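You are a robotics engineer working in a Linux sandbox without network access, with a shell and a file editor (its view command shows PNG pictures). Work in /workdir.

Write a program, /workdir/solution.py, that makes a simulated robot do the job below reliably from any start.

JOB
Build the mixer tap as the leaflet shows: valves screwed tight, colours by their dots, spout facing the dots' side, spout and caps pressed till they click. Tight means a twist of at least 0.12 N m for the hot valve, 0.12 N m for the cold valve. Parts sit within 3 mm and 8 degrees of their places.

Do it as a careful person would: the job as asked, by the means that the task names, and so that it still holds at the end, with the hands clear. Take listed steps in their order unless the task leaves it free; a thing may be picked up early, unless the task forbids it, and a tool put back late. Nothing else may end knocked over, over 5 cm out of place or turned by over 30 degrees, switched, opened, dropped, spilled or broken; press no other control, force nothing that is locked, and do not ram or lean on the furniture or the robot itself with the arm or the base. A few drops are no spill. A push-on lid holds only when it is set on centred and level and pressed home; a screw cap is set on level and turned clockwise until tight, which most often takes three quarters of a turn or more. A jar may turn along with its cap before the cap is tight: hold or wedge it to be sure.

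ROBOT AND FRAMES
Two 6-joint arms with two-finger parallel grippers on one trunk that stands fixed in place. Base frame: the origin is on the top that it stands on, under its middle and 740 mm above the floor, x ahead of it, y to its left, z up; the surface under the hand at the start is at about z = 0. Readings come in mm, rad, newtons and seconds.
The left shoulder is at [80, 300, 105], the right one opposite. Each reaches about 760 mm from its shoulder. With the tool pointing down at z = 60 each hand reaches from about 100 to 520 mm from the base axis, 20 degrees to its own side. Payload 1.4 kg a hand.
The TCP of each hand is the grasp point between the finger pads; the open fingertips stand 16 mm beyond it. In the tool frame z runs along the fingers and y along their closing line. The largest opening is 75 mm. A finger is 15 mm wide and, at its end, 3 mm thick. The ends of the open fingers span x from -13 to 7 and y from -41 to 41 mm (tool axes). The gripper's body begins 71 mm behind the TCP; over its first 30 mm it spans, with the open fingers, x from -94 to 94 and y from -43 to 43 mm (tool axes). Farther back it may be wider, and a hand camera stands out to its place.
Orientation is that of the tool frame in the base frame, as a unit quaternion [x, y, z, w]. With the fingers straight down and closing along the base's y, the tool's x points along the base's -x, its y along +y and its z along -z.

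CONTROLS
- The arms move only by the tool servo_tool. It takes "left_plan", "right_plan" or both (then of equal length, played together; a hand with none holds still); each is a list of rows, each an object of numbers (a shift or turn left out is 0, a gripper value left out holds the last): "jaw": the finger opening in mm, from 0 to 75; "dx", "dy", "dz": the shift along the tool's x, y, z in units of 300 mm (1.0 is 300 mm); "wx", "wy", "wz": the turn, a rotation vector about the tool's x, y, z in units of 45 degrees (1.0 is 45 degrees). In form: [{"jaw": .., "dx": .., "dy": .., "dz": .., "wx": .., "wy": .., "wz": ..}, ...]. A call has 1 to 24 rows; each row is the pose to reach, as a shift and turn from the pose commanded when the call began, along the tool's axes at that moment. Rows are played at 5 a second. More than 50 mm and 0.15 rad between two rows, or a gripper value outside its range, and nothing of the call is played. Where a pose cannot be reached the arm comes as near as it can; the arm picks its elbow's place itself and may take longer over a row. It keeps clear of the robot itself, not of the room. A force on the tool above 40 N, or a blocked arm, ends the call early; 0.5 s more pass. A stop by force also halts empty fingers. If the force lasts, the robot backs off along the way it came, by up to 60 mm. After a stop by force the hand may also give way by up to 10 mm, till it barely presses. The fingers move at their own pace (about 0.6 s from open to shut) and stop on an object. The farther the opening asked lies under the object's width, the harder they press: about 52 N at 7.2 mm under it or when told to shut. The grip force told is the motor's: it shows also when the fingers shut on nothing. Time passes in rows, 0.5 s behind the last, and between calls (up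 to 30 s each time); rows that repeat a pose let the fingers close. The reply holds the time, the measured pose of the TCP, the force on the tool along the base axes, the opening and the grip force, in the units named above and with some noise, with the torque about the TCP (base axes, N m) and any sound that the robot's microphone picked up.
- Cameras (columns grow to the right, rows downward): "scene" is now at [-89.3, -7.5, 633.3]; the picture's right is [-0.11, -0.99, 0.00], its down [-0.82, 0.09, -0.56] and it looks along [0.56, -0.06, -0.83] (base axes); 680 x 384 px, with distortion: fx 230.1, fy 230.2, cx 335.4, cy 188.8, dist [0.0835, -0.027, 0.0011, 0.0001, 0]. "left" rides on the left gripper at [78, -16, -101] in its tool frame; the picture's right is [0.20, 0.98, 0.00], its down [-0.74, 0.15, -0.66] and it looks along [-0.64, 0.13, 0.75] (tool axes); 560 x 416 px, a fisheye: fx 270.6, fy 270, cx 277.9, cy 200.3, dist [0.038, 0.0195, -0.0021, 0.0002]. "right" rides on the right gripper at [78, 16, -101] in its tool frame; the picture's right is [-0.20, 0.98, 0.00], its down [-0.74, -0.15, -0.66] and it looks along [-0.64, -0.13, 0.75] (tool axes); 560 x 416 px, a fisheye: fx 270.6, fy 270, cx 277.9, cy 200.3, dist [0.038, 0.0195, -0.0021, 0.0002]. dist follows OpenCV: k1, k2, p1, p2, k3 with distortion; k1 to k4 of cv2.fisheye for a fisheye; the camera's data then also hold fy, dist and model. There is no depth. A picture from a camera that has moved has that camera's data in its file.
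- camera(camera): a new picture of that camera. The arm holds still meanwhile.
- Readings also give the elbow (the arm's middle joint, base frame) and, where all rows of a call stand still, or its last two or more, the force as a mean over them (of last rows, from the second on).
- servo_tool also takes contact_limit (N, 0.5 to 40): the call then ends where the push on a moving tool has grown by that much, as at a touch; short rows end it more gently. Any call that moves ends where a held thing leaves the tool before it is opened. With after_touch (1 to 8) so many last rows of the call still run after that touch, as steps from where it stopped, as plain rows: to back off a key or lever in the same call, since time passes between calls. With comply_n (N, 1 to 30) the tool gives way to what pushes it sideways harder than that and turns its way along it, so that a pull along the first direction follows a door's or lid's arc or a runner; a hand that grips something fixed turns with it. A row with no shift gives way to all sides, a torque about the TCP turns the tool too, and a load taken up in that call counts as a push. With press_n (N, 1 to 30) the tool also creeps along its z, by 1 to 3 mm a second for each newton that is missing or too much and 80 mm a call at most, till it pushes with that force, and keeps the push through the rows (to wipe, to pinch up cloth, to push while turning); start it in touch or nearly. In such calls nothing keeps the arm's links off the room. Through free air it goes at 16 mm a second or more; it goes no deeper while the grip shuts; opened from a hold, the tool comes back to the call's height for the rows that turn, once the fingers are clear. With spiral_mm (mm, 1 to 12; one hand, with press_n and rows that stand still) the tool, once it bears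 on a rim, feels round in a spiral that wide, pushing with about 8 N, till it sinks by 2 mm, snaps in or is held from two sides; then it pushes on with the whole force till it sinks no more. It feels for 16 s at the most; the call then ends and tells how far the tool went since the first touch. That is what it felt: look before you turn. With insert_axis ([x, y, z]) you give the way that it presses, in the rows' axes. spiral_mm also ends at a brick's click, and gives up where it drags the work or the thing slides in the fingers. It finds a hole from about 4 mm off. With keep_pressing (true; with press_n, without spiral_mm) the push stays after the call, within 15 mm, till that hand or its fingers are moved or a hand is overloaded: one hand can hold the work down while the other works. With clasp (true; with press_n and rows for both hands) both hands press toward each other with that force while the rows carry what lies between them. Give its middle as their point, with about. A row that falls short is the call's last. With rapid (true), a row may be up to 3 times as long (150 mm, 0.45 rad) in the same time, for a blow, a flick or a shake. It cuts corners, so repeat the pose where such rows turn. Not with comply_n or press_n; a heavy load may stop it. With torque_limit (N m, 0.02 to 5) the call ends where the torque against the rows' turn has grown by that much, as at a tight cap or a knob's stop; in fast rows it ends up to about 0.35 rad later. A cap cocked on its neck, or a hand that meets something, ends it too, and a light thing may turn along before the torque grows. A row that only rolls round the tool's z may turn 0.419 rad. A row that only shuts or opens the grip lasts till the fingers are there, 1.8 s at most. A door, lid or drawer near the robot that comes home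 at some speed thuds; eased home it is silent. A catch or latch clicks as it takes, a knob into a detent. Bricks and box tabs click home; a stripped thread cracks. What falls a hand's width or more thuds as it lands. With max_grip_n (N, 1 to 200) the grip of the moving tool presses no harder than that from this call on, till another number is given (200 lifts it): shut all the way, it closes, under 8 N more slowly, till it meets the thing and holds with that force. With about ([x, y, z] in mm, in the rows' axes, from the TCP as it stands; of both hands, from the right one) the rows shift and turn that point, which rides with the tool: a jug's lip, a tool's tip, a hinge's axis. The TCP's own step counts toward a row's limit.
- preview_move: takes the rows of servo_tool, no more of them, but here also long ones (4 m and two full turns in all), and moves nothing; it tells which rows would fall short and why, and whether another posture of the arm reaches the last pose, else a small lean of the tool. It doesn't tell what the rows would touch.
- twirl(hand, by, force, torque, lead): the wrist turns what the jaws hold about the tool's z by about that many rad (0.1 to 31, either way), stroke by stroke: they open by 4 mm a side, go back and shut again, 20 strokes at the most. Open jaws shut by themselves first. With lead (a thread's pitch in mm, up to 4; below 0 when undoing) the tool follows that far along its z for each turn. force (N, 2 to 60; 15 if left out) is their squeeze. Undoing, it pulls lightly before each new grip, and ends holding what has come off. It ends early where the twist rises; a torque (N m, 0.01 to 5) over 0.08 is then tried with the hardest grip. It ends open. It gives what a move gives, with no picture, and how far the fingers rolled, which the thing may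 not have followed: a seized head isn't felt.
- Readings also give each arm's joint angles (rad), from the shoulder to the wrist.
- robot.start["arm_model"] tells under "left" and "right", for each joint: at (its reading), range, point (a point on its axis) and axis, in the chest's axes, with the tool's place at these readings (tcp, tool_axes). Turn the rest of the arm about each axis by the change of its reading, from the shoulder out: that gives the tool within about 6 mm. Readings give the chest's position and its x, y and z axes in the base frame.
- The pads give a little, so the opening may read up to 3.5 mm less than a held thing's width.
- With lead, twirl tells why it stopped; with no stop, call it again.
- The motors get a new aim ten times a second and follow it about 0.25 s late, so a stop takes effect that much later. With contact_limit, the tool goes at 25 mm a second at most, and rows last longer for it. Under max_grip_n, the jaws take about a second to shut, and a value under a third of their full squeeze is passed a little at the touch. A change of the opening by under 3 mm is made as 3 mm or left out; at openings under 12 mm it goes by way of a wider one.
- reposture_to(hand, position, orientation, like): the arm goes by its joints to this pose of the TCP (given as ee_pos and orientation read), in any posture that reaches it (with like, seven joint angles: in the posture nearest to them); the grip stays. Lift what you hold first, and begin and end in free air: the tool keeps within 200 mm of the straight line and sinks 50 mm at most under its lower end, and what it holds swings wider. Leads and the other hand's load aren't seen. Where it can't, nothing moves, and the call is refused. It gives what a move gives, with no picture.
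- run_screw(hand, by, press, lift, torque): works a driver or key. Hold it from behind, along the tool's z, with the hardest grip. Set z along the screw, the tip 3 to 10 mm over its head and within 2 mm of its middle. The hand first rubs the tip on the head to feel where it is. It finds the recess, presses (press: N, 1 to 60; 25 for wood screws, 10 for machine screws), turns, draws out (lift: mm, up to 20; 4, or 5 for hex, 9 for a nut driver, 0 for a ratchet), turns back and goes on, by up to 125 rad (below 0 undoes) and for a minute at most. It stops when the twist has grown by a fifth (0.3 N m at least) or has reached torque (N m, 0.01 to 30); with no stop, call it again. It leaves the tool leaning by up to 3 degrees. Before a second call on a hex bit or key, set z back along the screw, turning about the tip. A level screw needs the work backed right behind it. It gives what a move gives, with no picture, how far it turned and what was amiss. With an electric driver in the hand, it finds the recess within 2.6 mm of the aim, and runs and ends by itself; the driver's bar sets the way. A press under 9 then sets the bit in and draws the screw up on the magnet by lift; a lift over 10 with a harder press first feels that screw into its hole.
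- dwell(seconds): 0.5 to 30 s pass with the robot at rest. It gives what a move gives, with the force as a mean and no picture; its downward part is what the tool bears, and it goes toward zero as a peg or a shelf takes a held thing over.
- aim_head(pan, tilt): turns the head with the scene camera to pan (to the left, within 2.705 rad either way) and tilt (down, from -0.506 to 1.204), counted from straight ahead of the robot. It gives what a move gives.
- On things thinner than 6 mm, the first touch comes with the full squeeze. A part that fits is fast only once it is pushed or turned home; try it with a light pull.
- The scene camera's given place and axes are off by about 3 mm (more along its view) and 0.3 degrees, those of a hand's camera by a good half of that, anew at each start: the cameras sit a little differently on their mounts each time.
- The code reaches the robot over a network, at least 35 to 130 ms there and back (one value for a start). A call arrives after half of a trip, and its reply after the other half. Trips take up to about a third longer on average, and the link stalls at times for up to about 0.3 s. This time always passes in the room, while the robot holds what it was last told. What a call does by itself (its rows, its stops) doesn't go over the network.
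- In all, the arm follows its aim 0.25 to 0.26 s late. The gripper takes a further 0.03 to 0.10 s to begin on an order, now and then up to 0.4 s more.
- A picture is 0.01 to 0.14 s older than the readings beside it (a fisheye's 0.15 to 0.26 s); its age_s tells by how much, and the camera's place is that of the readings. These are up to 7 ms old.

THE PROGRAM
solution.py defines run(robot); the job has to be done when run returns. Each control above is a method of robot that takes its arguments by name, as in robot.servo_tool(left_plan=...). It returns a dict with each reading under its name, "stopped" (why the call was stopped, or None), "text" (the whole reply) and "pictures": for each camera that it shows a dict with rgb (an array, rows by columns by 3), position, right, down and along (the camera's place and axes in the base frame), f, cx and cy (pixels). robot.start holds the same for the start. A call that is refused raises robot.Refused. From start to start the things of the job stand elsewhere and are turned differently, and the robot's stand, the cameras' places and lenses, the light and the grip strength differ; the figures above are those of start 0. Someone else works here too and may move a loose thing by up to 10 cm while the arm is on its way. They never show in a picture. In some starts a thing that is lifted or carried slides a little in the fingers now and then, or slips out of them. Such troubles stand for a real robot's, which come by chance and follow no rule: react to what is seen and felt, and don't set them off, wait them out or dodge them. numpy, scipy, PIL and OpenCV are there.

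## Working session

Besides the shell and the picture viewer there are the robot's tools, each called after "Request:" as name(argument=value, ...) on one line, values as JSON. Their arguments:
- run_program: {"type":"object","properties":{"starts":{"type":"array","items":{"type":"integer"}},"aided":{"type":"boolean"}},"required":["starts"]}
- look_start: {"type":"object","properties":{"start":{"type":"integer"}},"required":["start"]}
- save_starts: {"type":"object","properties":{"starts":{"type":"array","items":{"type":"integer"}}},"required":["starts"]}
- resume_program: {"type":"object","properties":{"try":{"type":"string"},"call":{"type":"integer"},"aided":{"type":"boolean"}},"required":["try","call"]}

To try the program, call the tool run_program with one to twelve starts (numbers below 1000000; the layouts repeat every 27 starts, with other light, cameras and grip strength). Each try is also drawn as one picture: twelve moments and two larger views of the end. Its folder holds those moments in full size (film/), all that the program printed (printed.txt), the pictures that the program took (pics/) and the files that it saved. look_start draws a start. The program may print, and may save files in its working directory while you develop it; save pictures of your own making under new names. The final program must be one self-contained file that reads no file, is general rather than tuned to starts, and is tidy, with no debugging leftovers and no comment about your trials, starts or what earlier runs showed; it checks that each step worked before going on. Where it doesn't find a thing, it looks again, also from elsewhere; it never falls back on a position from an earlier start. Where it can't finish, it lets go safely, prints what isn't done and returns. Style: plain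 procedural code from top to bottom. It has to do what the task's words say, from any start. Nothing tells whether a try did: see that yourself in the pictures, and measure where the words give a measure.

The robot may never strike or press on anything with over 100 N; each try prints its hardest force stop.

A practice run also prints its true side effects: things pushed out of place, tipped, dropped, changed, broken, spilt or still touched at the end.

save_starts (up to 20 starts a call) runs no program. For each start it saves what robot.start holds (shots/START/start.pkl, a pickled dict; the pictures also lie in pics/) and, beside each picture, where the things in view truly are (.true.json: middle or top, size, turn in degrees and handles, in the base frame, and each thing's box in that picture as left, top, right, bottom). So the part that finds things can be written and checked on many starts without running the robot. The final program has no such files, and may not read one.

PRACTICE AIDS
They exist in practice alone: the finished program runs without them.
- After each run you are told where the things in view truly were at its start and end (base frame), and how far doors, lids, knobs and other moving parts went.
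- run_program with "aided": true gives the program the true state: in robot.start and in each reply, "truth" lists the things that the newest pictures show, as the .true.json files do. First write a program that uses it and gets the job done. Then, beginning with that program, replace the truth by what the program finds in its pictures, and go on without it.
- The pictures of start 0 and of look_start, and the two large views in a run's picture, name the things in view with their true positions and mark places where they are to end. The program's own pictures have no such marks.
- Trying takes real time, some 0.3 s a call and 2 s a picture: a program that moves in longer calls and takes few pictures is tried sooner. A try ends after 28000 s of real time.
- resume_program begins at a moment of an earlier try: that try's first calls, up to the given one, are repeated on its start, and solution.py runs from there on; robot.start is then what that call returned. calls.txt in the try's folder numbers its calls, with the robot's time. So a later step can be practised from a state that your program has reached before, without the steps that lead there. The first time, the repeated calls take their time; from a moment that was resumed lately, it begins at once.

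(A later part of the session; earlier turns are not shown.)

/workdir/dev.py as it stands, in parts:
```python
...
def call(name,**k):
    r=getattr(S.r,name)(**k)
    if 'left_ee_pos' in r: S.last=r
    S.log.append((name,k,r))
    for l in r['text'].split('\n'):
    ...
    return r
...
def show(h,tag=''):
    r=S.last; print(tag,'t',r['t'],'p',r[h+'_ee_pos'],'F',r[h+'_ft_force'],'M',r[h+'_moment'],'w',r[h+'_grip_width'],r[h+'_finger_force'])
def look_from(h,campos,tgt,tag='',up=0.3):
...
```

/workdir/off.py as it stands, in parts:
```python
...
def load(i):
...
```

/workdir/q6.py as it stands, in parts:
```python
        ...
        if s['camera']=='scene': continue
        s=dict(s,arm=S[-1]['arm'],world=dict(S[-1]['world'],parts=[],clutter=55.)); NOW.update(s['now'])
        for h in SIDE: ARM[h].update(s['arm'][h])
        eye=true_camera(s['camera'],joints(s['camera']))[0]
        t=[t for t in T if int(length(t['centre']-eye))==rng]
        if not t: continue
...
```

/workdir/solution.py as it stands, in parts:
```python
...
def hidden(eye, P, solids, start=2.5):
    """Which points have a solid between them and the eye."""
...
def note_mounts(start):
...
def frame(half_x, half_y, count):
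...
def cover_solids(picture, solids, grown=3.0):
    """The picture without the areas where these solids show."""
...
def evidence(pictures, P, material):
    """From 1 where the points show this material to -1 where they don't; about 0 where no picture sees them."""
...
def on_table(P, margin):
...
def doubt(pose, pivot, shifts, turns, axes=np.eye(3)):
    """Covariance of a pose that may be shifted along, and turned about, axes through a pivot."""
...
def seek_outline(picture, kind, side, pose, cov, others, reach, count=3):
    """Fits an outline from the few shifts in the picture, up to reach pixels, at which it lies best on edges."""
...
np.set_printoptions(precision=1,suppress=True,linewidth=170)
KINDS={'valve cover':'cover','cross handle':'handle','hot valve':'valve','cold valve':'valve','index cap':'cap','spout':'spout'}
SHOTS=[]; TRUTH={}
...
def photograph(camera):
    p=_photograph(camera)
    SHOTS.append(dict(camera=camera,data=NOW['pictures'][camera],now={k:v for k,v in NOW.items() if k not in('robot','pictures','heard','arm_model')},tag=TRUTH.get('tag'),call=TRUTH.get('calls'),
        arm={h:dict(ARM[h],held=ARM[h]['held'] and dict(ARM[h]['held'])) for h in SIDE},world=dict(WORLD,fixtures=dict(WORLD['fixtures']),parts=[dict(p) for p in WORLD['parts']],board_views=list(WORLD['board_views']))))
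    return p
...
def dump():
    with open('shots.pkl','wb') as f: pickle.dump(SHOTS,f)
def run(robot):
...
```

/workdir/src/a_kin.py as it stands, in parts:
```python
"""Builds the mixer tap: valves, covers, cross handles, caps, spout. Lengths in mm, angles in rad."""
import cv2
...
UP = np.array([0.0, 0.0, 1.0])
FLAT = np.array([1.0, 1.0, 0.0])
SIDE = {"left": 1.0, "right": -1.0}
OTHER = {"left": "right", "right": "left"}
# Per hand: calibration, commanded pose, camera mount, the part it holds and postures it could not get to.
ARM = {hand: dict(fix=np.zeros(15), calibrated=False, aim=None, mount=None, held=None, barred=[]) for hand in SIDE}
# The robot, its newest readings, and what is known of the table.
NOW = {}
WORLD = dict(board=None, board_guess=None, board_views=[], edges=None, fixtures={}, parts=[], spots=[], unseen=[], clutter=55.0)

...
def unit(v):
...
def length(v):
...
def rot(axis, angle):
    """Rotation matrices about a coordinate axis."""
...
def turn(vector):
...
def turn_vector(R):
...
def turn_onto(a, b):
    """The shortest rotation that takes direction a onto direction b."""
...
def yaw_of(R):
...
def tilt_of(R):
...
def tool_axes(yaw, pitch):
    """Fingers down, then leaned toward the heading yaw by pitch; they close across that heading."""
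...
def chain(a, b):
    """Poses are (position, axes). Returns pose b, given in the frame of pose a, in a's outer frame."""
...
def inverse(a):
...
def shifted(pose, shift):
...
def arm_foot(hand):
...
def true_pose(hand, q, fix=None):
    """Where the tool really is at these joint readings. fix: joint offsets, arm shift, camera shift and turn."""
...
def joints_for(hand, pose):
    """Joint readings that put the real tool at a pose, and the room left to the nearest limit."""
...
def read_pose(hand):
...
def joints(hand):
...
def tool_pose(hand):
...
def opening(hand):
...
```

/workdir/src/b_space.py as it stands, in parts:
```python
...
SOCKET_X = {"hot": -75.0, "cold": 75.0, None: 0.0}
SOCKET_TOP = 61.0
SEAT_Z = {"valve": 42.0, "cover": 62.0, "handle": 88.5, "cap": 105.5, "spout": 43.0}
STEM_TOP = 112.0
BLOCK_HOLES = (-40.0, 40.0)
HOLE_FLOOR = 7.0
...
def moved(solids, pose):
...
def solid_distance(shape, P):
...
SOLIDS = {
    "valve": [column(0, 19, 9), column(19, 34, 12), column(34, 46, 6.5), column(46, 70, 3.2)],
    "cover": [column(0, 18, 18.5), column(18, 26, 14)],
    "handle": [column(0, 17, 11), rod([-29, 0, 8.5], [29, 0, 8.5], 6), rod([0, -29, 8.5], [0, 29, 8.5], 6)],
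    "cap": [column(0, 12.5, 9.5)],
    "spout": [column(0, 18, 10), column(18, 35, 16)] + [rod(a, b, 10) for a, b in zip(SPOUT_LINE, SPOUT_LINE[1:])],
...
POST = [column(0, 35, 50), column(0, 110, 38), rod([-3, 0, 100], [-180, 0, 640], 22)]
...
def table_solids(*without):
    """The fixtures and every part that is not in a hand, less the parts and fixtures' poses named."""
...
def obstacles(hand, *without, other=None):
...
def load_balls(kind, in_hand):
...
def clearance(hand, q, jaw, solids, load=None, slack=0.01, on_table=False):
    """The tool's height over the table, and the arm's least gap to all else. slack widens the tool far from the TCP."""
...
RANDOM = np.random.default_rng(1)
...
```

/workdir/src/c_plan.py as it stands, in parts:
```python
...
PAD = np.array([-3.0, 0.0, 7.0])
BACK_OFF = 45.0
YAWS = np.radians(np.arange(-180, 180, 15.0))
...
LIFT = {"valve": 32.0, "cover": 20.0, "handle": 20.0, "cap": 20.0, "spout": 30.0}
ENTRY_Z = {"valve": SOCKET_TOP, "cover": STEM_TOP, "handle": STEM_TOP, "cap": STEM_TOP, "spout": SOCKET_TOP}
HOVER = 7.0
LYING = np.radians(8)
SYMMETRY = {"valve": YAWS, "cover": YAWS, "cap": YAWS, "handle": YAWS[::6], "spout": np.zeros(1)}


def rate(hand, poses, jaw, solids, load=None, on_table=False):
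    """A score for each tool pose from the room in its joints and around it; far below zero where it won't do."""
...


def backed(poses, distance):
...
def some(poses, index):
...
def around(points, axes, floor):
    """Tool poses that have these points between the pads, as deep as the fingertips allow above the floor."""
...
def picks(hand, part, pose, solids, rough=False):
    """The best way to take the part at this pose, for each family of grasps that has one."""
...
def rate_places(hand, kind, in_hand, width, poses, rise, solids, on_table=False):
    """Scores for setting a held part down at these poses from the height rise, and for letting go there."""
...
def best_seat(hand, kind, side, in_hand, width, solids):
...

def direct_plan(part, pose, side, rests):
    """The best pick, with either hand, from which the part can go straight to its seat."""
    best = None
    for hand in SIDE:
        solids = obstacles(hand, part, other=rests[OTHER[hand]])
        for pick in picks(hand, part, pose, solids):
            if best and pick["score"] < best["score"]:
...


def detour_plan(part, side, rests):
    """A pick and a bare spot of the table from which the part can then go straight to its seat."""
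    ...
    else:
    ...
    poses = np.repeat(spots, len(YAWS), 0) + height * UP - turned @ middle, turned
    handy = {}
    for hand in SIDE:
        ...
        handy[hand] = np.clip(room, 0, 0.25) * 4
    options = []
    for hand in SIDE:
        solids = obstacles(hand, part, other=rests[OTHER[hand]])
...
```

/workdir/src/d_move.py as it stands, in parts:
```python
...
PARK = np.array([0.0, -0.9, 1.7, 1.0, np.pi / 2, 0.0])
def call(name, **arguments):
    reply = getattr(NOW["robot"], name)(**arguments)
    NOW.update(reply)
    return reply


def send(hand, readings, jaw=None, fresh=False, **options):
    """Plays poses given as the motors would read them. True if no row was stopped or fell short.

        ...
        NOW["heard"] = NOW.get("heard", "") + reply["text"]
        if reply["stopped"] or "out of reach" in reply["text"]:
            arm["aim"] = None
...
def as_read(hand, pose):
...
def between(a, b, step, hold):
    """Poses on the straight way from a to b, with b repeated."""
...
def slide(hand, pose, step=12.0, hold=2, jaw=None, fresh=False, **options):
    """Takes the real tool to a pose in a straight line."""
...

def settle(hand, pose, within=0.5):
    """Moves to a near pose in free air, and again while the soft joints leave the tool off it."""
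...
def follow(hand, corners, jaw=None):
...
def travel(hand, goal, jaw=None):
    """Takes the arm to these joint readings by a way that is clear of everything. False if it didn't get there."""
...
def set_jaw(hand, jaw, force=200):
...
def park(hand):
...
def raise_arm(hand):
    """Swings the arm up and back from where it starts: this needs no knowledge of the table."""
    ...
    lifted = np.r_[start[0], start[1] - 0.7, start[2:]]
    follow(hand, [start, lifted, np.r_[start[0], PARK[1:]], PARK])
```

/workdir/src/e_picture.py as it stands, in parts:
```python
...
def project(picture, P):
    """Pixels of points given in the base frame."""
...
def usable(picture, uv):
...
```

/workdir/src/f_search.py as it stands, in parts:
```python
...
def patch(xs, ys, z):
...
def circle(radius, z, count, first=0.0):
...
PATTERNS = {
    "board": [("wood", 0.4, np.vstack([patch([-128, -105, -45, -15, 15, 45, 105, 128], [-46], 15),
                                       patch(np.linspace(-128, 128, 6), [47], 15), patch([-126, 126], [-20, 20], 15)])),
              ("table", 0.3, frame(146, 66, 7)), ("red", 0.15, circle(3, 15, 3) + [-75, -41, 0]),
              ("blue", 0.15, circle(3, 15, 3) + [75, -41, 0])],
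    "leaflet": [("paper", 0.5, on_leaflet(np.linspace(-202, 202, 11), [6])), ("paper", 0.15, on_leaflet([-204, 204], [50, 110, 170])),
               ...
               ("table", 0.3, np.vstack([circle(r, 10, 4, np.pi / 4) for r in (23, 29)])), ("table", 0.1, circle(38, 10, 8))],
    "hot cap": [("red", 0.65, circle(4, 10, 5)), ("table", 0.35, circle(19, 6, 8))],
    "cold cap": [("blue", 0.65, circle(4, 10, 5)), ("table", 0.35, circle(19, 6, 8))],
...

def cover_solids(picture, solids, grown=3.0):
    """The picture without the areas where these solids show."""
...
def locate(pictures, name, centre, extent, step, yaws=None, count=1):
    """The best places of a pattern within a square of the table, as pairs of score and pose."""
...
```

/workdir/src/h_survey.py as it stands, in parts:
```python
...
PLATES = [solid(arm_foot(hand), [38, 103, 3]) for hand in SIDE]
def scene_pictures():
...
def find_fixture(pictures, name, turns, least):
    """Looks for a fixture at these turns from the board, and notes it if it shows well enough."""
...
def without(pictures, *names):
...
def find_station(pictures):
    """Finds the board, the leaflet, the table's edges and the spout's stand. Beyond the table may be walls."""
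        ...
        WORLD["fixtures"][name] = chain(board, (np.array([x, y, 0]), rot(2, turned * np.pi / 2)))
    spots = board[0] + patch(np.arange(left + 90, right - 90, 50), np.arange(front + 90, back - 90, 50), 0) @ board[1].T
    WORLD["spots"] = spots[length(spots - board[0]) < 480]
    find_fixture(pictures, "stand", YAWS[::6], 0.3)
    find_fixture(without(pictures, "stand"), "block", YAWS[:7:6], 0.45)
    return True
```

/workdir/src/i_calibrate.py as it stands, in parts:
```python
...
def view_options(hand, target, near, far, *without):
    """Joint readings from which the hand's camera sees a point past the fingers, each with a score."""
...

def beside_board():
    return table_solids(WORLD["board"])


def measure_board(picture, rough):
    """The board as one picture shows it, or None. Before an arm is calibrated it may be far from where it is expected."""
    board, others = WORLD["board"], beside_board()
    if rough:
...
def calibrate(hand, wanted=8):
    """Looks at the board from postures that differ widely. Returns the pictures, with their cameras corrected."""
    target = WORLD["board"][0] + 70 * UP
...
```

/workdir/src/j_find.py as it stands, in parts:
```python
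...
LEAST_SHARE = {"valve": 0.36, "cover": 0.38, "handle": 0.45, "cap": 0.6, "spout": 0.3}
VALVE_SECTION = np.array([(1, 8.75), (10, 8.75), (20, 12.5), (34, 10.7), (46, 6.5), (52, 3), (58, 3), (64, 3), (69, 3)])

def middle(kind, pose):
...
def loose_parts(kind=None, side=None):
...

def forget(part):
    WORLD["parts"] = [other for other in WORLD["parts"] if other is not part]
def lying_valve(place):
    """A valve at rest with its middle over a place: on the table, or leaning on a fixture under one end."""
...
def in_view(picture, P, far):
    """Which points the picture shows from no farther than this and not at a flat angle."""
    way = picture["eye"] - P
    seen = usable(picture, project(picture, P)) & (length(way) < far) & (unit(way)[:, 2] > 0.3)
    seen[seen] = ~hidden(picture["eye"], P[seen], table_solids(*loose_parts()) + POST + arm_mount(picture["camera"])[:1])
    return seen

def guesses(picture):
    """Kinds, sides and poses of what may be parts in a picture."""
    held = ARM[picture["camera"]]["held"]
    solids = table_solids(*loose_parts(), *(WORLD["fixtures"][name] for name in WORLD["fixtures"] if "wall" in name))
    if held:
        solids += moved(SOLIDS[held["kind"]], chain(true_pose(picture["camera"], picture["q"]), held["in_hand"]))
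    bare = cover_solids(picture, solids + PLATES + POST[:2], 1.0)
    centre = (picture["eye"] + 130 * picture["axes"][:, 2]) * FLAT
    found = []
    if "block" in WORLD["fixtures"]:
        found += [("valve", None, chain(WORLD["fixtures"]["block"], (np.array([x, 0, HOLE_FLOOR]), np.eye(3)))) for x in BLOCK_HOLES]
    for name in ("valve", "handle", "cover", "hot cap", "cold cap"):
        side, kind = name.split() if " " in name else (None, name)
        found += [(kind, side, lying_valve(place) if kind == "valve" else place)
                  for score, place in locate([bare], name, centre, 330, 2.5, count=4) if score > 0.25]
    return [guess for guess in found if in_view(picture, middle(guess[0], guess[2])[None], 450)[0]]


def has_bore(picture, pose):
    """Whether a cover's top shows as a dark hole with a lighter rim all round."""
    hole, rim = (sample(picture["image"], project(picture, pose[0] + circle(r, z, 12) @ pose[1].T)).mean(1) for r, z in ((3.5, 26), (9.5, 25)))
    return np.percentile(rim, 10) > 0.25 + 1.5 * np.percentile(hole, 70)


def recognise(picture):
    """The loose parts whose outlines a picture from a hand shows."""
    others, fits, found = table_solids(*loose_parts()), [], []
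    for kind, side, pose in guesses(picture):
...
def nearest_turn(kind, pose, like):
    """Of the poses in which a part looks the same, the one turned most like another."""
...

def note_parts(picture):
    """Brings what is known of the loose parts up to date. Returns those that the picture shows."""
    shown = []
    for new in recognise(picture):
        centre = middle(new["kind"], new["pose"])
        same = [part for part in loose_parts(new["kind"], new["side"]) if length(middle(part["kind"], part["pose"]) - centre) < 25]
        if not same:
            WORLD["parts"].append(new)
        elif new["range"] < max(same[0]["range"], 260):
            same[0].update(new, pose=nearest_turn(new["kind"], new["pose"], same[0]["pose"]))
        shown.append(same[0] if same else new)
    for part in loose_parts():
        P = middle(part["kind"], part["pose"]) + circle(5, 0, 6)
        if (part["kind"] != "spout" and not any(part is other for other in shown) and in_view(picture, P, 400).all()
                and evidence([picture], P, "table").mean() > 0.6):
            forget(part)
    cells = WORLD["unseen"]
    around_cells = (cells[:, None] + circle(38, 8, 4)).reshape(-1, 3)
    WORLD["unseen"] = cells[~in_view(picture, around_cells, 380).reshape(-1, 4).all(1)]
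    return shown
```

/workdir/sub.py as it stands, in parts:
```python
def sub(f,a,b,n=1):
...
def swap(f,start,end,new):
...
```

```bash
cd /workdir && sed -i "s/if int(length(t\['centre'\]-eye))==rng/if abs(length(t['centre']-eye)-rng-.5)<.9/; s/NOW.update(s\['now'\])$/pic=restore(s)/; s/eye=true_camera.*/eye=pic['eye']/" q6.py && python3 q6.py
```

```text
024_start22 0.89 [  5.    2.5 -11. ] 70 97 0.3 [ 4.13  2.46 -0.52] cold
024_start22 0.6 [ -5.  -17.5 -11. ] -150 97 0.23 [ -9.16 -19.57  -0.27] None
025_start14 0.76 [  5.  -5. -15.] 70 97 0.27 [ 5.88 -0.6  -3.87] None
025_start14 0.61 [  7.5 -27.5 -15. ] -80 97 0.31 [  5.99 -32.96  -4.74] None
025_start14 0.65 [  2.5 -10.  -15. ] 170 97 0.21 [ 1.01 -7.97 -4.38] None
025_start14 0.57 [ 20.  -22.5 -15. ] -40 97 0.22 [ 22.29 -23.75  -4.49] None
025_start0 0.57 [ 7.5  7.5 -9. ] 50 0 0.54 [ 3.97  6.18 -0.98] False
025_start0 0.27 [-17.5   2.5  -9. ] 50 0 0.44 [-12.02   3.04  -0.04] False
025_start4 0.68 [ 0. -5. -9.] 80 0 0.63 [ 0.39 -0.73 -0.99] False
025_start4 0.34 [17.5  5.  -9. ] 30 0 0.35 [12.93  8.41 -0.79] False
```

View /workdir/v/a.png

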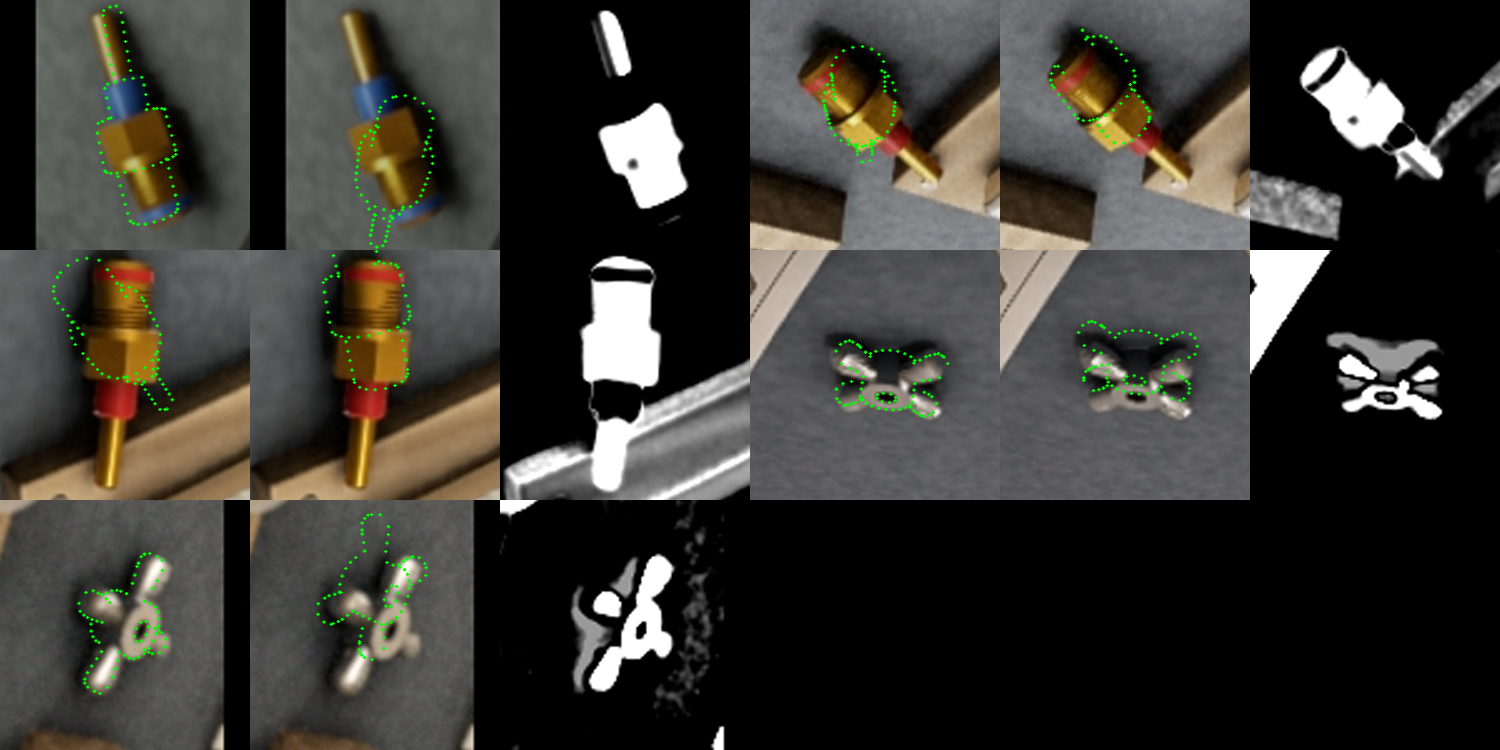

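```bash
cd /workdir && python3 - <<'E'
from sub import *
swap('f_search.py','    "hot cap": [','def cover_solids','''}
for side, colour in (("hot", "red"), ("cold", "blue")):
    PATTERNS[side + " cap"] = [(colour, 0.65, circle(4, 10, 5)), ("table", 0.35, circle(19, 6, 8))]
    PATTERNS[side + " valve"] = [
        ("brass", 0.35, np.vstack([patch([-26, -20], [-5, 0, 5], 14), patch([-13, -6], [-8, 0, 8], 13)])),
        (colour, 0.25, patch([4, 8], [-2, 2], 11)), (colour, 0.05, patch([-31], [-3, 3], 16)), ("brass", 0.1, patch([17, 24, 31], [0], 8)),
        ("brass", -0.25, np.vstack([patch([-27, -8], [-19, 19], 12), patch([8, 24], [-13, 13], 9), patch([-45], [0], 12)]))]
SEARCH_TURNS = {"board": (360, 4), "handle": (90, 10), "hot valve": (360, 10), "cold valve": (360, 10)}


''')
swap('j_find.py','    if "block" in WORLD["fixtures"]:\n        found','def has_bore','''    if "block" in WORLD["fixtures"]:
        found += [("valve", None, chain(WORLD["fixtures"]["block"], (np.array([x, 0, HOLE_FLOOR]), np.eye(3)))) for x in BLOCK_HOLES]
    for name in ("hot valve", "cold valve", "handle", "cover", "hot cap", "cold cap"):
        side, kind = name.split() if " " in name else (None, name)
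        for score, place in locate([bare], name, centre, 330, 2.5, count=3 if side else 5):
            if score > 0.25 and kind == "valve":
                place = locate([bare], name, place[0], 6, 1, yaw_of(place[1]) + np.radians(np.arange(-12, 13, 2)))[0][1]
                found += [(kind, side, lying_valve((place[0], rot(2, aside) @ place[1]))) for aside in (-0.1, 0, 0.1)]
            elif score > 0.25:
                found.append((kind, side, place))
    return [guess for guess in found if well_shown(picture, guess[0], guess[2], 450)]


''')
sub('j_find.py','def guesses(picture)','''def well_shown(picture, kind, pose, far):
    P = load_balls(kind, pose)[:, :3]
    return usable(picture, project(picture, P)).mean() > 0.7 and in_view(picture, P, far).mean() > 0.4


def guesses(picture)''')
sub('j_find.py','(unit(way)[:, 2] > 0.3)','(unit(way)[:, 2] > 0.25)')
E
python3 q5.py 024_start22 025_start0 025_start4 025_start8 025_start14 025_start16 025_start19
```

```text
time 127
valve hits 94 share pct [0.38 0.48 0.57 0.62 0.71] near [0.5  0.55 0.63] err [ 3.78  6.51 11.21] miss 0 false []
cover hits 82 share pct [0.47 0.52 0.6  0.67 0.78] near [0.5  0.56 0.65] err [3.18 5.12 9.91] miss 1 false []
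handle hits 83 share pct [0.45 0.47 0.54 0.59 0.69] near [0.49 0.53 0.66] err [ 3.97  6.77 14.35] miss 2 false [(0.45, 381), (0.53, 383), (0.48, 447)]
cap hits 65 share pct [0.67 0.71 0.83 0.89 0.94] near [0.71 0.79 0.89] err [ 2.93  5.33 12.79] miss 0 false []
```

```bash
cd /workdir && python3 - <<'E'
from sub import *
sub('d_move.py','''    reply = getattr(NOW["robot"], name)(**arguments)
    NOW.update(reply)
''','''    try:
        reply = getattr(NOW["robot"], name)(**arguments)
    except NOW["robot"].Refused as refusal:
        reply = dict(stopped="refused", text=str(refusal))
    NOW.update(reply)
''')
sub('d_move.py','def settle(','''def nudge(hand, shift, step=4.0, **options):
    """Shifts the commanded pose, whatever the tool bears on."""
    start = ARM[hand]["aim"] or read_pose(hand)
    return send(hand, between(start, shifted(start, shift), step, 1), **options)


def settle(''')
sub('h_survey.py','''    find_fixture(pictures, "stand", YAWS[::6], 0.3)
    find_fixture(without(pictures, "stand"), "block", YAWS[:7:6], 0.45)
    return True
''','''    find_fixture(pictures, "stand", YAWS[::6], 0.3)
    find_fixture(without(pictures, "stand"), "block", YAWS[:7:6], 0.45)
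    return "stand" in WORLD["fixtures"] and "leaflet" in WORLD["fixtures"]


def survey_station():
    """Looks over the table with the head, again with the arms swung aside if something tall stays hidden."""
    pictures = []
    for swing in (0, 0.5, -0.5):
        for hand in SIDE:
            follow(hand, [joints(hand), PARK + swing * np.eye(6)[0]])
        pictures += scene_pictures()
        if find_station(pictures):
            break
    return "stand" in WORLD["fixtures"]
''')
sub('h_survey.py','''    spots = board[0] + patch(np.arange(left + 90, right - 90, 50), np.arange(front + 90, back - 90, 50), 0) @ board[1].T
    WORLD["spots"] = spots[length(spots - board[0]) < 480]
''','''    cells = WORLD["cells"] = board[0] + patch(np.arange(left + 40, right - 30, 50), np.arange(front + 40, back - 30, 50), 0) @ board[1].T
    WORLD["spots"] = cells[(length(cells - board[0]) < 480) & on_table(cells, 85)]
''')
sub('a_kin.py','spots=[], unseen=[],','cells=[], spots=[], unseen=[],')
sub('d_move.py','[start, lifted, np.r_[start[0], PARK[1:]], PARK]','[start, lifted, np.r_[start[0], PARK[1:]]]')
sub('i_calibrate.py','''def beside_board():
    return table_solids(WORLD["board"])
''','''def held_solids(picture):
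    held = ARM[picture["camera"]]["held"]
    return moved(SOLIDS[held["kind"]], chain(true_pose(picture["camera"], picture["q"]), held["in_hand"])) if held else []
''')
sub('i_calibrate.py','WORLD["board"], beside_board()','WORLD["board"], table_solids(WORLD["board"]) + held_solids(picture)')
sub('j_find.py','''    held = ARM[picture["camera"]]["held"]
''','')
sub('j_find.py','''    if held:
        solids += moved(SOLIDS[held["kind"]], chain(true_pose(picture["camera"], picture["q"]), held["in_hand"]))
    bare = cover_solids(picture, solids + PLATES + POST[:2], 1.0)''','''    bare = cover_solids(picture, solids + held_solids(picture) + PLATES + POST[:2], 1.0)''')
sub('j_find.py','others, fits, found = table_solids(*loose_parts()), [], []','others, fits, found = table_solids(*low_parts()) + held_solids(picture), [], []')
sub('j_find.py','table_solids(*loose_parts()','table_solids(*low_parts()',0)
sub('j_find.py','def forget(part)','''def low_parts():
    return [part for part in loose_parts() if part["kind"] != "spout"]


def forget(part)''')
swap('j_find.py','def note_parts',None,'''def note_parts(picture):
    """Brings what is known of the loose parts up to date."""
    shown = []
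    for new in recognise(picture):
        centre = middle(new["kind"], new["pose"])
        same = [part for part in loose_parts(new["kind"], new["side"]) if length(middle(part["kind"], part["pose"]) - centre) < 25]
        if not same:
            WORLD["parts"].append(new)
        elif new["range"] < max(same[0]["range"], 230):
            same[0].update(new, pose=nearest_turn(new["kind"], new["pose"], same[0]["pose"]))
        shown.append(same[0] if same else new)
    for part in low_parts():
        P = middle(part["kind"], part["pose"]) + circle(5, 0, 6)
        if not any(part is other for other in shown) and in_view(picture, P, 400).all() and evidence([picture], P, "table").mean() > 0.6:
            forget(part)
    corners = (WORLD["unseen"][:, None] + circle(30, 8, 4)).reshape(-1, 3)
    WORLD["unseen"] = WORLD["unseen"][~in_view(picture, corners, 360).reshape(-1, 4).all(1)]


def note_fixtures(picture):
    """Looks for the valve block if it is still missing, and measures it and the spout's stand from nearby."""
    fixtures = WORLD["fixtures"]
    if "block" not in fixtures:
        find_fixture(without([picture], "board", "stand", "leaflet"), "block", YAWS[:7:6], 0.6)
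    for name in {"block", "stand"} & set(fixtures):
        pose = fixtures[name]
        distance = length(pose[0] - picture["eye"])
        if distance < max(WORLD.get(name + " range", 450), 240) and in_view(picture, pose[0] + circle(26, 28, 8), 450).mean() > 0.5:
            others = table_solids(pose) + held_solids(picture)
            fit = seek_outline(picture, name, None, pose, doubt(pose, pose[0], [6, 6, 1.5], [0.3, 0.3, 1.5]), others, 14)
            if fit["share"] > 0.5 and fit["support"] > 25:
                fixtures[name], WORLD[name + " range"] = (fit["pose"][0], rot(2, yaw_of(fit["pose"][1]))), distance
    for spout in loose_parts("spout"):
        if spout["in_stand"]:
            spout["pose"] = shifted(fixtures["stand"], HOLE_FLOOR * UP)


def take_note(picture):
    note_fixtures(picture)
    note_parts(picture)
    return picture


def look_at(target, near, far, *without):
    """A picture of a point from whichever free hand gets a view of it, or None."""
    for hand in sorted(SIDE, key=lambda hand: length(target - arm_foot(hand))):
        if ARM[hand]["calibrated"] and not ARM[hand]["held"] and park(OTHER[hand]):
            q, score = view_options(hand, target, near, far, *without)
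            if any(travel(hand, q[k], 75) for k in np.argsort(-score)[:2]):
                return take_note(photograph(hand))
    return None


def inspect(part):
    """Looks at a part from close by, and forgets it if it isn't there."""
    target = middle(part["kind"], part["pose"])
    for near, far in ((150, 240), (200, CLOSE - 10)):
        part["range"] = 999
        look_at(target, near, far, part)
        if part["range"] < CLOSE or not any(part is other for other in WORLD["parts"]):
            return
    forget(part)


def search_again(centre):
    """Counts the whole table as unseen, to be searched outward from a point."""
    cells = WORLD["cells"]
    free = np.min([solid_distance(shape, cells + 10 * UP) for shape in table_solids(*WORLD["parts"]) + POST], 0) > 0
    near = np.min([length(cells - arm_foot(hand)) for hand in SIDE], 0) < 800
    WORLD["unseen"] = cells[free & near][np.argsort(length(cells[free & near] - centre))]


def find_parts(kind, side, count):
    """Loose parts of a kind, each seen from close by. Searches the table till there are that many."""
    while True:
        sure = [part for part in loose_parts(kind, side) if part["range"] < CLOSE]
        unsure = [part for part in loose_parts(kind, side) if part["range"] >= CLOSE]
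        if len(sure) >= count or not (unsure or len(WORLD["unseen"])):
            return sure
        if unsure:
            inspect(min(unsure, key=lambda part: part["range"]))
        else:
            cell, WORLD["unseen"] = WORLD["unseen"][0], WORLD["unseen"][1:]
            if not look_at(cell, 240, 330):
                WORLD["unseen"] = WORLD["unseen"][length(WORLD["unseen"] - cell) > 75]


def survey_parts():
    """Calibrates both arms on the board, then finds every part. False if neither arm could be calibrated."""
    WORLD["parts"].append(dict(kind="spout", side=None, pose=shifted(WORLD["fixtures"]["stand"], HOLE_FLOOR * UP),
                               seated=False, in_stand=True, range=0))
    pictures = []
    for hand in SIDE:
        park(OTHER[hand])
        pictures += calibrate(hand)
    pictures = [picture for picture in pictures if ARM[picture["camera"]]["calibrated"]]
    search_again(WORLD["board"][0])
    for note in (place_camera, note_fixtures, note_parts):
        for picture in pictures:
            note(picture)
    if pictures:
        for kind, side in dict.fromkeys((kind, side if kind in ("valve", "cap") else None) for kind, side in STEPS):
            find_parts(kind, side, 2 if kind in ("cover", "handle") else 1)
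    WORLD["clutter"] = 26.0
    return bool(pictures)


''')
sub('j_find.py','VALVE_SECTION =','CLOSE = 310.0\nVALVE_SECTION =')
sub('b_space.py','SOCKET_TOP = 61.0\n','SOCKET_TOP = 61.0\nSTEPS = [(kind, side) for kind in ("valve", "cover", "handle", "cap") for side in ("hot", "cold")] + [("spout", None)]\n')
E
cat > src/k_handle.py <<'E'
# ------------------------------------------------------------------ taking up and letting go

GRIP = {"valve": 30, "cover": 30, "handle": 30, "cap": 30, "spout": 200}
RESTS = {hand: PARK for hand in SIDE}


def refit(picture, part):
    """Measures a loose part anew where it is expected. False if it doesn't show there."""
    kind, pose = part["kind"], part["pose"]
    if part.get("in_stand"):
        cov, reach = doubt(pose, pose[0], [1.5, 1.5, 0.3], [0.5, 0.5, 1.5]), 6
    else:
        cov, reach = doubt(pose, middle(kind, pose), [6, 6, 2], [1, 1, 5]), 20
    fit = seek_outline(picture, kind, part["side"], pose, cov, table_solids(part), reach, 4)
    if fit["share"] > LEAST_SHARE[kind] and fit["support"] > 15:
        part["pose"] = fit["pose"]
        return True
    return False


def measure_held(picture):
    """Measures how the held part sits in the fingers, allowing for a slide if it isn't where it was."""
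    hand = picture["camera"]
    held, tool = ARM[hand]["held"], true_pose(hand, picture["q"])
    pose = chain(tool, held["gripped"])
    for scale, reach in ((1, 8), (3, 24)):
        cov = doubt(pose, tool[0] + tool[1] @ PAD, [2 * scale, 0.6, 2 * scale], [1.5, 2.5 * scale, 1.5], tool[1])
        fit = seek_outline(picture, held["kind"], held["side"], pose, cov, table_solids(), reach)
        if fit["share"] > LEAST_SHARE[held["kind"]] and fit["strain"] < 16:
            held["in_hand"] = chain(inverse(tool), fit["pose"])
            if scale > 1:
                held["gripped"] = held["in_hand"]
            return True
    return False


def holding(hand):
    """Whether the part is still between the fingers. If it isn't, it will be searched for under the hand."""
    held = ARM[hand]["held"]
    if held and set_jaw(hand, 0, GRIP[held["kind"]]) < 3:
        ARM[hand]["held"] = None
        forget(held)
        search_again(tool_pose(hand)[0] * FLAT)
    return ARM[hand]["held"] is not None


def pick_up(part, plan):
    """Goes near a part, looks again, and takes it if it is still there. True when it is in the hand."""
    hand, kind, planned = plan["hand"], part["kind"], part["pose"]
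    if not (park(OTHER[hand]) and reach(hand, backed(plan["tool"], BACK_OFF), plan["jaw"])):
        return False
    picture = photograph(hand)
    note_fixtures(picture)
    there = refit(picture, part)
    found = part["pose"]
    note_parts(picture)
    if not there:
        part["range"] = 999
        search_again(planned[0])
        return False
    part["pose"] = found
    tool = chain(found, chain(inverse(planned), plan["tool"]))
    q, room = joints_for(hand, tool)
    if (length(tool[0] - plan["tool"][0]) > 14 or length(turn_vector(found[1] @ planned[1].T)) > 0.25 or room < 0
            or clearance(hand, q, plan["jaw"], obstacles(hand))[0, 1] < -1):
        return False
    if settle(hand, backed(tool, 22), 1) and settle(hand, tool, 1):
        if plan["width"] - 6 < set_jaw(hand, 0, GRIP[kind]) < plan["width"] + 4:
            part.update(pose=None, in_hand=plan["in_hand"], gripped=plan["in_hand"], width=plan["width"], in_stand=False)
            ARM[hand]["held"] = part
            slide(hand, shifted(tool, LIFT[kind] * UP), step=6)
            if holding(hand):
                measure_held(photograph(hand))
            return ARM[hand]["held"] is not None
    ARM[hand]["barred"].append(q)
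    set_jaw(hand, plan["jaw"])
    slide(hand, backed(tool, BACK_OFF), fresh=True)
    part["range"] = 999
    return False


def let_go(hand, pose):
    """Opens the fingers and draws them back from the part, which now lies at this pose."""
    part, tool = ARM[hand]["held"], tool_pose(hand)
    set_jaw(hand, min(opening(hand) + 14, part["width"] + 12))
    ARM[hand]["held"] = None
    part["pose"] = pose
    slide(hand, backed(tool, 25), step=8, fresh=True)


def lower(hand, pose, guided=False):
    """Lowers the tool to a pose in short steps; False if it is held up. Unless guided, it is steered at each step."""
    lag = 0
    while lag < 3.5:
        above = tool_pose(hand)[0][2] - pose[0][2]
        if above < 0.6:
            return True
        step = min(above, 5 if guided else 3)
        if not (nudge(hand, -step * UP) if guided else slide(hand, shifted(pose, (above - step) * UP), fresh=True)):
            return False
        lag = max(0, lag + step - above + tool_pose(hand)[0][2] - pose[0][2])
    return False


def put_down(hand, spot):
    """Lays the held part on a spot of the table."""
    part = ARM[hand]["held"]
    tool = chain(spot, inverse(part["gripped"]))
    if not (reach(hand, shifted(tool, 30 * UP)) and holding(hand)):
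        return False
    picture = photograph(hand)
    measure_held(picture)
    note_parts(picture)
    balls = load_balls(part["kind"], chain(tool, part["in_hand"]))
    if min((solid_distance(shape, balls[:, :3]) - balls[:, 3]).min() for shape in table_solids()) < 8:
        return False
    tool = shifted(tool, (0.5 - (balls[:, 2] - balls[:, 3]).min() * (part["kind"] == "valve")
                          - chain(tool, part["in_hand"])[0][2] * (part["kind"] != "valve")) * UP)
    settle(hand, shifted(tool, 8 * UP), 2)
    lower(hand, tool)
    let_go(hand, spot)
    part["range"] = 999
    return True


def set_aside(hand):
    """Lays the held part on the nearest bare spot where it can be let go, as it lay when it was taken."""
    for _ in range(4):
        if not holding(hand):
            return
        part = ARM[hand]["held"]
        poses = spot_poses(part["kind"], part["lay"])
        score = rate_places(hand, part["kind"], part["gripped"], part["width"], poses, 30, obstacles(hand), True)
        score -= length(poses[0] - tool_pose(hand)[0]) / 300 + RANDOM.random(len(score)) / 3
        if score.max() > -50 and put_down(hand, some(poses, score.argmax())):
            return


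E
cat > src/l_mount.py <<'E'
# ------------------------------------------------------------------ putting parts in their places

TRIALS = [(0, 0), (0, 0), (1.5, 0), (-1.5, 0), (0, 1.2), (0, -1.2), (3, 0), (-3, 0)]
THREAD, PITCH = 5.0, 5.0 / 3
TIGHT = 0.3


def board_in(picture):
    """The board as this picture shows it: near the hand that is truer than the calibration."""
    fit = measure_board(picture, False)
    return fit["pose"] if fit else WORLD["board"]


def feed(hand, seat):
    """Feeds the held part past the mouth of its seat, given in the board's frame. Returns the tool's pose when home."""
    part, board = ARM[hand]["held"], WORLD["board"]
    entry = ENTRY_Z[part["kind"]]

    def tool_at(z):
        return chain(chain(board, (seat[0] * FLAT + z * UP, seat[1])), inverse(part["in_hand"]))

    if not (reach(hand, tool_at(entry + HOVER + 3)) and holding(hand)):
        return None
    for along, across in TRIALS:
        picture = photograph(hand)
        measure_held(picture)
        board = board_in(picture)
        sight = unit(tool_pose(hand)[0] - picture["eye"])
        aside = along * unit(sight * FLAT) + across * unit(np.cross(UP, sight))
        settle(hand, shifted(tool_at(entry + HOVER), aside), 1)
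        if lower(hand, shifted(tool_at(entry - 2), aside)):
            lower(hand, tool_at(seat[0][2] + 0.3), guided=True)
        if not holding(hand):
            return None
        picture = photograph(hand)
        measure_held(picture)
        foot = chain(inverse(board_in(picture)), chain(tool_pose(hand), part["in_hand"]))[0]
        if foot[2] < PAST[part["kind"]]:
            return tool_at(seat[0][2])
        nudge(hand, 6 * UP)
        settle(hand, tool_at(entry + HOVER + 3), 2)
    return None


def press_home(hand):
    """Pushes down with the tool till there is a click."""
    down = (read_pose(hand)[1].T @ -UP).tolist()
    NOW["heard"] = ""
    for force in (14, 22, 30):
        send(hand, [ARM[hand]["aim"] or read_pose(hand)] * 12, press_n=force, insert_axis=down)
        if "click" in NOW["heard"]:
            break
    ARM[hand]["aim"] = None
    return "click" in NOW["heard"]


def height_on_board(picture, part):
    """How far over its seat the picture shows a part; None if it doesn't show there."""
    board = board_in(picture)
    pose = chain(board, chain(inverse(WORLD["board"]), part["pose"]))
    others = table_solids(part, WORLD["board"]) + moved(SOLIDS["board"], board)
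    fit = seek_outline(picture, part["kind"], part["side"], pose, doubt(pose, pose[0], [0.4, 0.4, 5], [0.5, 0.5, 4]), others, 14)
    if fit["share"] < LEAST_SHARE[part["kind"]]:
        return None
    return chain(inverse(board), fit["pose"])[0][2] - SEAT_Z[part["kind"]]


def nut_grips(board, side, yaws, lean, high):
    """Tool poses that hold the nut of a valve standing this high over its seat."""
    foot = board[0] + board[1] @ [SOCKET_X[side], 0, SEAT_Z["valve"]] + np.reshape(high, (-1, 1)) * UP
    return around(foot + 27.5 * UP, tool_axes(yaws, lean), foot[:, 2] + 23.5)


def stroke_plan(side):
    """The hand, lean, first heading and sweep that turn a valve farthest at one go."""
    yaws, options = np.radians(np.arange(360, -360, -5.0)), []
    for hand in SIDE:
        solids = obstacles(hand, other=PARK)
        for lean in np.radians([0, 12, 24, 36, 48, -12]):
            tools = nut_grips(WORLD["board"], side, yaws, lean, 2)
            good = (rate(hand, tools, 42, solids) > -2) & (joints_for(hand, backed(tools, BACK_OFF))[1] > 0.03)
            run = 0
            for yaw, usable_here in zip(yaws, good & ARM[hand]["calibrated"]):
                run = run + 1 if usable_here else 0
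                sweep = np.radians(5 * (run - 1))
                options.append((min(sweep, 3.7) - 2.5 * abs(lean) + 0.1 * sweep, hand, lean, yaw + sweep, sweep))
    best = max(option for option in options if option[4] > 0.5 or option is options[0])
    return best[1:] if best[4] > 0.5 else None


def screw_down(part):
    """Turns a valve clockwise, stroke by stroke, till it twice resists with a firm twist and shows at its seat."""
    side, plan = part["side"], stroke_plan(part["side"])
    if not plan:
        return False
    hand, lean, first, sweep = plan
    board, turned, tight = WORLD["board"], 0.0, False

    def grips(yaws, turns):
        return nut_grips(board, side, np.atleast_1d(yaws), lean, np.maximum(THREAD - PITCH * turns / (2 * np.pi) - 0.5, 0))

    def swing(start, end, turns, **options):
        yaws = np.linspace(start, end, int(abs(end - start) / 0.135) + 2)[1:]
        poses = zip(*grips(yaws, turns + max(start - end, 0) * np.linspace(0, 1, len(yaws))))
        return send(hand, [as_read(hand, pose) for pose in poses], **options)

    if not (park(OTHER[hand]) and reach(hand, backed(some(grips(first, 0), 0), BACK_OFF), 42)):
        return False
    board, yaw = board_in(photograph(hand)), first
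    while turned < 5 * 2 * np.pi and not tight:
        if not settle(hand, some(grips(yaw, turned), 0), 1) or not 19 < set_jaw(hand, 0, GRIP["valve"]) < 27:
            break
        stops, end = 0, max(first - sweep + 0.3, yaw - np.pi)
        while stops < 2 and yaw > end + 0.1:
            before = tool_pose(hand)[1]
            free = swing(yaw, end, turned, torque_limit=TIGHT)
            gone = yaw - end if free else -turn_vector(tool_pose(hand)[1] @ before.T)[2]
            stops = 0 if free else stops + 1 if gone < 0.35 else 1
            yaw, turned = yaw - gone, turned + gone
            end = min(end, yaw - 0.3) if stops == 1 else end
        tight = stops == 2
        set_jaw(hand, 42)
        if not tight:
            back = yaw + np.pi / 3 * np.floor((first - yaw) / (np.pi / 3) + 0.01)
            swing(yaw, back, turned, fresh=True)
            yaw = back
    set_jaw(hand, 42)
    slide(hand, backed(tool_pose(hand), BACK_OFF), fresh=True)
    high = height_on_board(photograph(hand), part)
    return tight and high is not None and high < 2


def put_in_place(hand, side):
    """Takes the held part to its seat, makes it fast there and checks it."""
    part = ARM[hand]["held"]
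    kind = part["kind"]
    score, seat = best_seat(hand, kind, side, part["in_hand"], part["width"], obstacles(hand))
    if score < -50 or not feed(hand, chain(inverse(WORLD["board"]), seat)):
        return False
    clicked = kind not in ("cap", "spout") or press_home(hand)
    part["seated"] = True
    let_go(hand, seat)
    if kind == "valve":
        part["pose"] = shifted(seat, -THREAD * UP)
        return screw_down(part)
    high = height_on_board(photograph(hand), part)
    return clicked and high is not None and high < 2.5


def plan_for(parts, side):
    """The part to take next and how: straight to its seat if that can be done, else by way of a better spot."""
    for planner in (lambda part: direct_plan(part, part["pose"], side, RESTS), lambda part: detour_plan(part, side, RESTS)):
        plans = [(part, plan) for part in parts for plan in [planner(part)] if plan]
        if plans:
            return max(plans, key=lambda pair: pair[1]["score"])
    return None, None


def mount(kind, side):
    """Finds a part of this kind and gets it to its seat, trying again after whatever goes amiss on the way."""
    for _ in range(14):
        parts = find_parts(kind, side, 1)
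        if not parts:
            return False
        part, plan = plan_for(parts, side)
        if not plan:
            return False
        hand, part["lay"] = plan["hand"], part["pose"]
        if not pick_up(part, plan):
            continue
        if "spot" in plan:
            put_down(hand, plan["spot"])
        else:
            done = put_in_place(hand, side)
            if part["seated"]:
                return done
        set_aside(hand)
    return False


E
cat > src/z_run.py <<'E'
def run(robot):
    NOW.update(robot.start, robot=robot)
    note_mounts(robot.start)
    for hand in SIDE:
        raise_arm(hand)
    left_over = list(STEPS)
    if survey_station() and survey_parts():
        while left_over and mount(*left_over[0]):
            left_over.pop(0)
        for hand in SIDE:
            set_aside(hand)
            park(hand)
    if left_over:
        print("Not done:", ", ".join(f"{side} {kind}" if side else kind for kind, side in left_over))
    else:
        print("The tap is built.")
E
python3 - <<'E'
from sub import *
swap('c_plan.py','def detour_plan','    handy = {}','''def spot_poses(kind, pose):
    """A part, now at rest at this pose, set on every bare spot of the table at every turn."""
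    foot, axes = pose
    gaps = np.min([solid_distance(shape, WORLD["spots"] + 10 * UP) for shape in table_solids() + POST], 0)
    spots, height = WORLD["spots"][gaps > 50], np.zeros(3)
    if kind == "valve":
        level = tool_axes(np.arctan2(*axes[1::-1, 2]), 0)[:, 0] * -np.cos(LYING) - UP * np.sin(LYING)
        axes, height = turn_onto(axes[:, 2], level) @ axes, 11.7 * UP
    turned = np.tile(rot(2, YAWS) @ axes, (len(spots), 1, 1))
    return np.repeat(spots, len(YAWS), 0) + height - turned[:, :, 2] * 30 * (kind == "valve"), turned


def detour_plan(part, side, rests):
    """A pick and a bare spot of the table from which the part can then go straight to its seat."""
    kind, foot = part["kind"], part["pose"][0]
    poses = spot_poses(kind, part["pose"])
    turned = poses[1]
''')
sub('c_plan.py','HOVER = 7.0\n','HOVER = 7.0\nPAST = {"valve": 55.0, "cover": 65.0, "handle": 92.0, "cap": 109.0, "spout": 56.0}\n')
sub('c_plan.py','''    for hand in SIDE:
        solids = obstacles(hand, part, other=rests[OTHER[hand]])
        for pick in picks(hand, part, pose, solids):''','''    for hand in working_hands():
        solids = obstacles(hand, part, other=rests[OTHER[hand]])
        for pick in picks(hand, part, pose, solids):''')
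sub('c_plan.py','''    options = []
    for hand in SIDE:''','''    options = []
    for hand in working_hands():''')
sub('c_plan.py','def rate(','''def working_hands():
    return [hand for hand in SIDE if ARM[hand]["calibrated"]]


def rate(''')
s=open('src/c_plan.py').read().replace(', rests)',')').replace('rests[OTHER[hand]]','PARK'); open('src/c_plan.py','w').write(s)
s=open('src/l_mount.py').read().replace(', RESTS)',')'); open('src/l_mount.py','w').write(s)
sub('k_handle.py','RESTS = {hand: PARK for hand in SIDE}\n','')
E
cat > dbg.py <<'E'
import pickle,time,traceback,os
np.set_printoptions(precision=1,suppress=True,linewidth=170)
KINDS={'valve cover':'cover','cross handle':'handle','hot valve':'valve','cold valve':'valve','index cap':'cap','spout':'spout'}
SHOTS=[]; TRUTH={'calls':0,'depth':0,'tag':[]}
def log(*a):
    with open('log.txt','a') as f: print('%4d'%TRUTH['calls'],' '*TRUTH['depth'],*a,file=f)
def state():
    return dict(now={k:v for k,v in NOW.items() if k not in('robot','pictures','heard','arm_model')},call=TRUTH['calls'],
        arm={h:dict(ARM[h],held=ARM[h]['held'] and dict(ARM[h]['held']),barred=list(ARM[h]['barred'])) for h in SIDE},world=dict(WORLD,fixtures=dict(WORLD['fixtures']),parts=[dict(p) for p in WORLD['parts']],board_views=[]))
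_photograph=photograph
def photograph(camera):
    p=_photograph(camera); d=dict(NOW['pictures'][camera]); d['jpg']=cv2.imencode('.png',d.pop('rgb'))[1]
    with open('shots.pkl','ab') as f: pickle.dump(dict(state(),camera=camera,data=d,tag='/'.join(TRUTH['tag'])),f)
    return p
_call=call
def call(name,**k):
    TRUTH['calls']+=1; r=_call(name,**k); t=r['text']
    if r['stopped'] or 'out of reach' in t: log('STOP',r['stopped'],t[-260:].replace('\n',' ') if 'out of reach' in t or r['stopped']=='refused' else '')
    for l in t.split('\n'):
        if any(w in l.lower() for w in('sound','click','thud','crack','heard')): log('SOUND',l[:200])
    return r
def brief(v):
    if isinstance(v,dict):
        if 'share' in v and 'merit' in v: return 'fit %.2f/%d'%(v['share'],v['support'])
        if 'tool' in v: return 'plan %s w%d j%d s%.1f tool %s lean %d%s'%(v['hand'],v['width'],v['jaw'],v['score'],v['tool'][0],np.degrees(np.arccos(-v['tool'][1][2,2])),' spot %s'%v['spot'][0] if 'spot' in v else '')
        if 'kind' in v: return '%s %s %s'%(v['side'] or '',v['kind'],brief(v['pose']))
        return 'pic' if 'camera' in v else 'dict'
    if isinstance(v,tuple) and len(v)==2 and isinstance(v[1],np.ndarray) and v[1].shape==(3,3): return '%s t%.0f'%(v[0],np.degrees(tilt_of(v[1])))
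    if isinstance(v,(list,tuple)): return '['+', '.join(brief(x) for x in v[:6])+']'
    return '%.2f'%v if isinstance(v,float) else str(v)
def traced(name,enter=False,extra=None):
    fn=globals()[name]
    def w(*a,**k):
        s=' '.join(brief(x) for x in a)
        if enter: log(name,s)
        TRUTH['depth']+=1; TRUTH['tag'].append(name)
        try: r=fn(*a,**k)
        finally: TRUTH['depth']-=1; TRUTH['tag'].pop()
        log(name if enter else name+' '+s,'->',brief(r),extra(*a) if extra else ''); return r
    globals()[name]=w
def held_note(pic):
    h=ARM[pic['camera']]['held']; d=chain(inverse(h['gripped']),h['in_hand']); G=h['gripped'][1]
    return 'shift %s turn %s'%(h['in_hand'][0]+h['in_hand'][1][:,2]*10-h['gripped'][0]-G[:,2]*10,np.degrees(G@turn_vector(d[1])))
def where(hand,*a):
    return 'at %s F %s w %.1f'%(tool_pose(hand)[0],np.array(NOW[hand+'_ft_force']),opening(hand))
for n in('mount','pick_up','put_down','put_in_place','screw_down','inspect','feed'): traced(n,True)
for n in('survey_station','survey_parts','plan_for','refit','height_on_board','stroke_plan','look_at'): traced(n)
traced('calibrate',extra=lambda h:(ARM[h]['calibrated'],np.degrees(ARM[h]['fix'][:6])))
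traced('measure_held',extra=held_note); traced('lower',extra=where); traced('press_home',True,extra=where)
_board_in=board_in
def board_in(pic):
    f=measure_board(pic,False); b=WORLD['board']; tcp=true_pose(pic['camera'],pic['q'])[0]
    log('board',brief(f),f and chain(f['pose'],inverse(b))[0]+f['pose'][1]@b[1].T@tcp-tcp); return f['pose'] if f else b
_mount=mount
def mount(*a):
    with open('state_%s_%s.pkl'%a,'wb') as f: pickle.dump((ARM,WORLD,TRUTH['calls']),f)
    log('parts',[brief(p) for p in loose_parts()]); return _mount(*a)
def resume(robot,path,step):
    A,W,c=pickle.load(open('/workdir/runs/%s/state_%s_%s.pkl'%(path,*step),'rb')); NOW.update(robot.start,robot=robot); ARM.update(A); WORLD.update(W); TRUTH['calls']=c
    if 'left_ee_pos' not in NOW: call('dwell',seconds=.5)
    return STEPS[STEPS.index(step):]
E
cat > dbg_end.py <<'E'
_run=run
def run(robot):
    try: _run(robot)
    except Exception: log(traceback.format_exc()); print(traceback.format_exc()[-600:])
    log('cpu',time.process_time())
E
cat > mk.sh <<'E'
#!/bin/sh
# mk.sh [final | file.py]
cd /workdir
if [ "$1" = final ]; then cat src/*.py > solution.py; else cat src/[a-y]_*.py dbg.py ${1:-src/z_run.py} dbg_end.py > solution.py; fi
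python3 -m pyflakes solution.py 2>/dev/null | head; python3 -c "import solution"
E
chmod +x mk.sh; ./mk.sh
```

```text
(no output)
```

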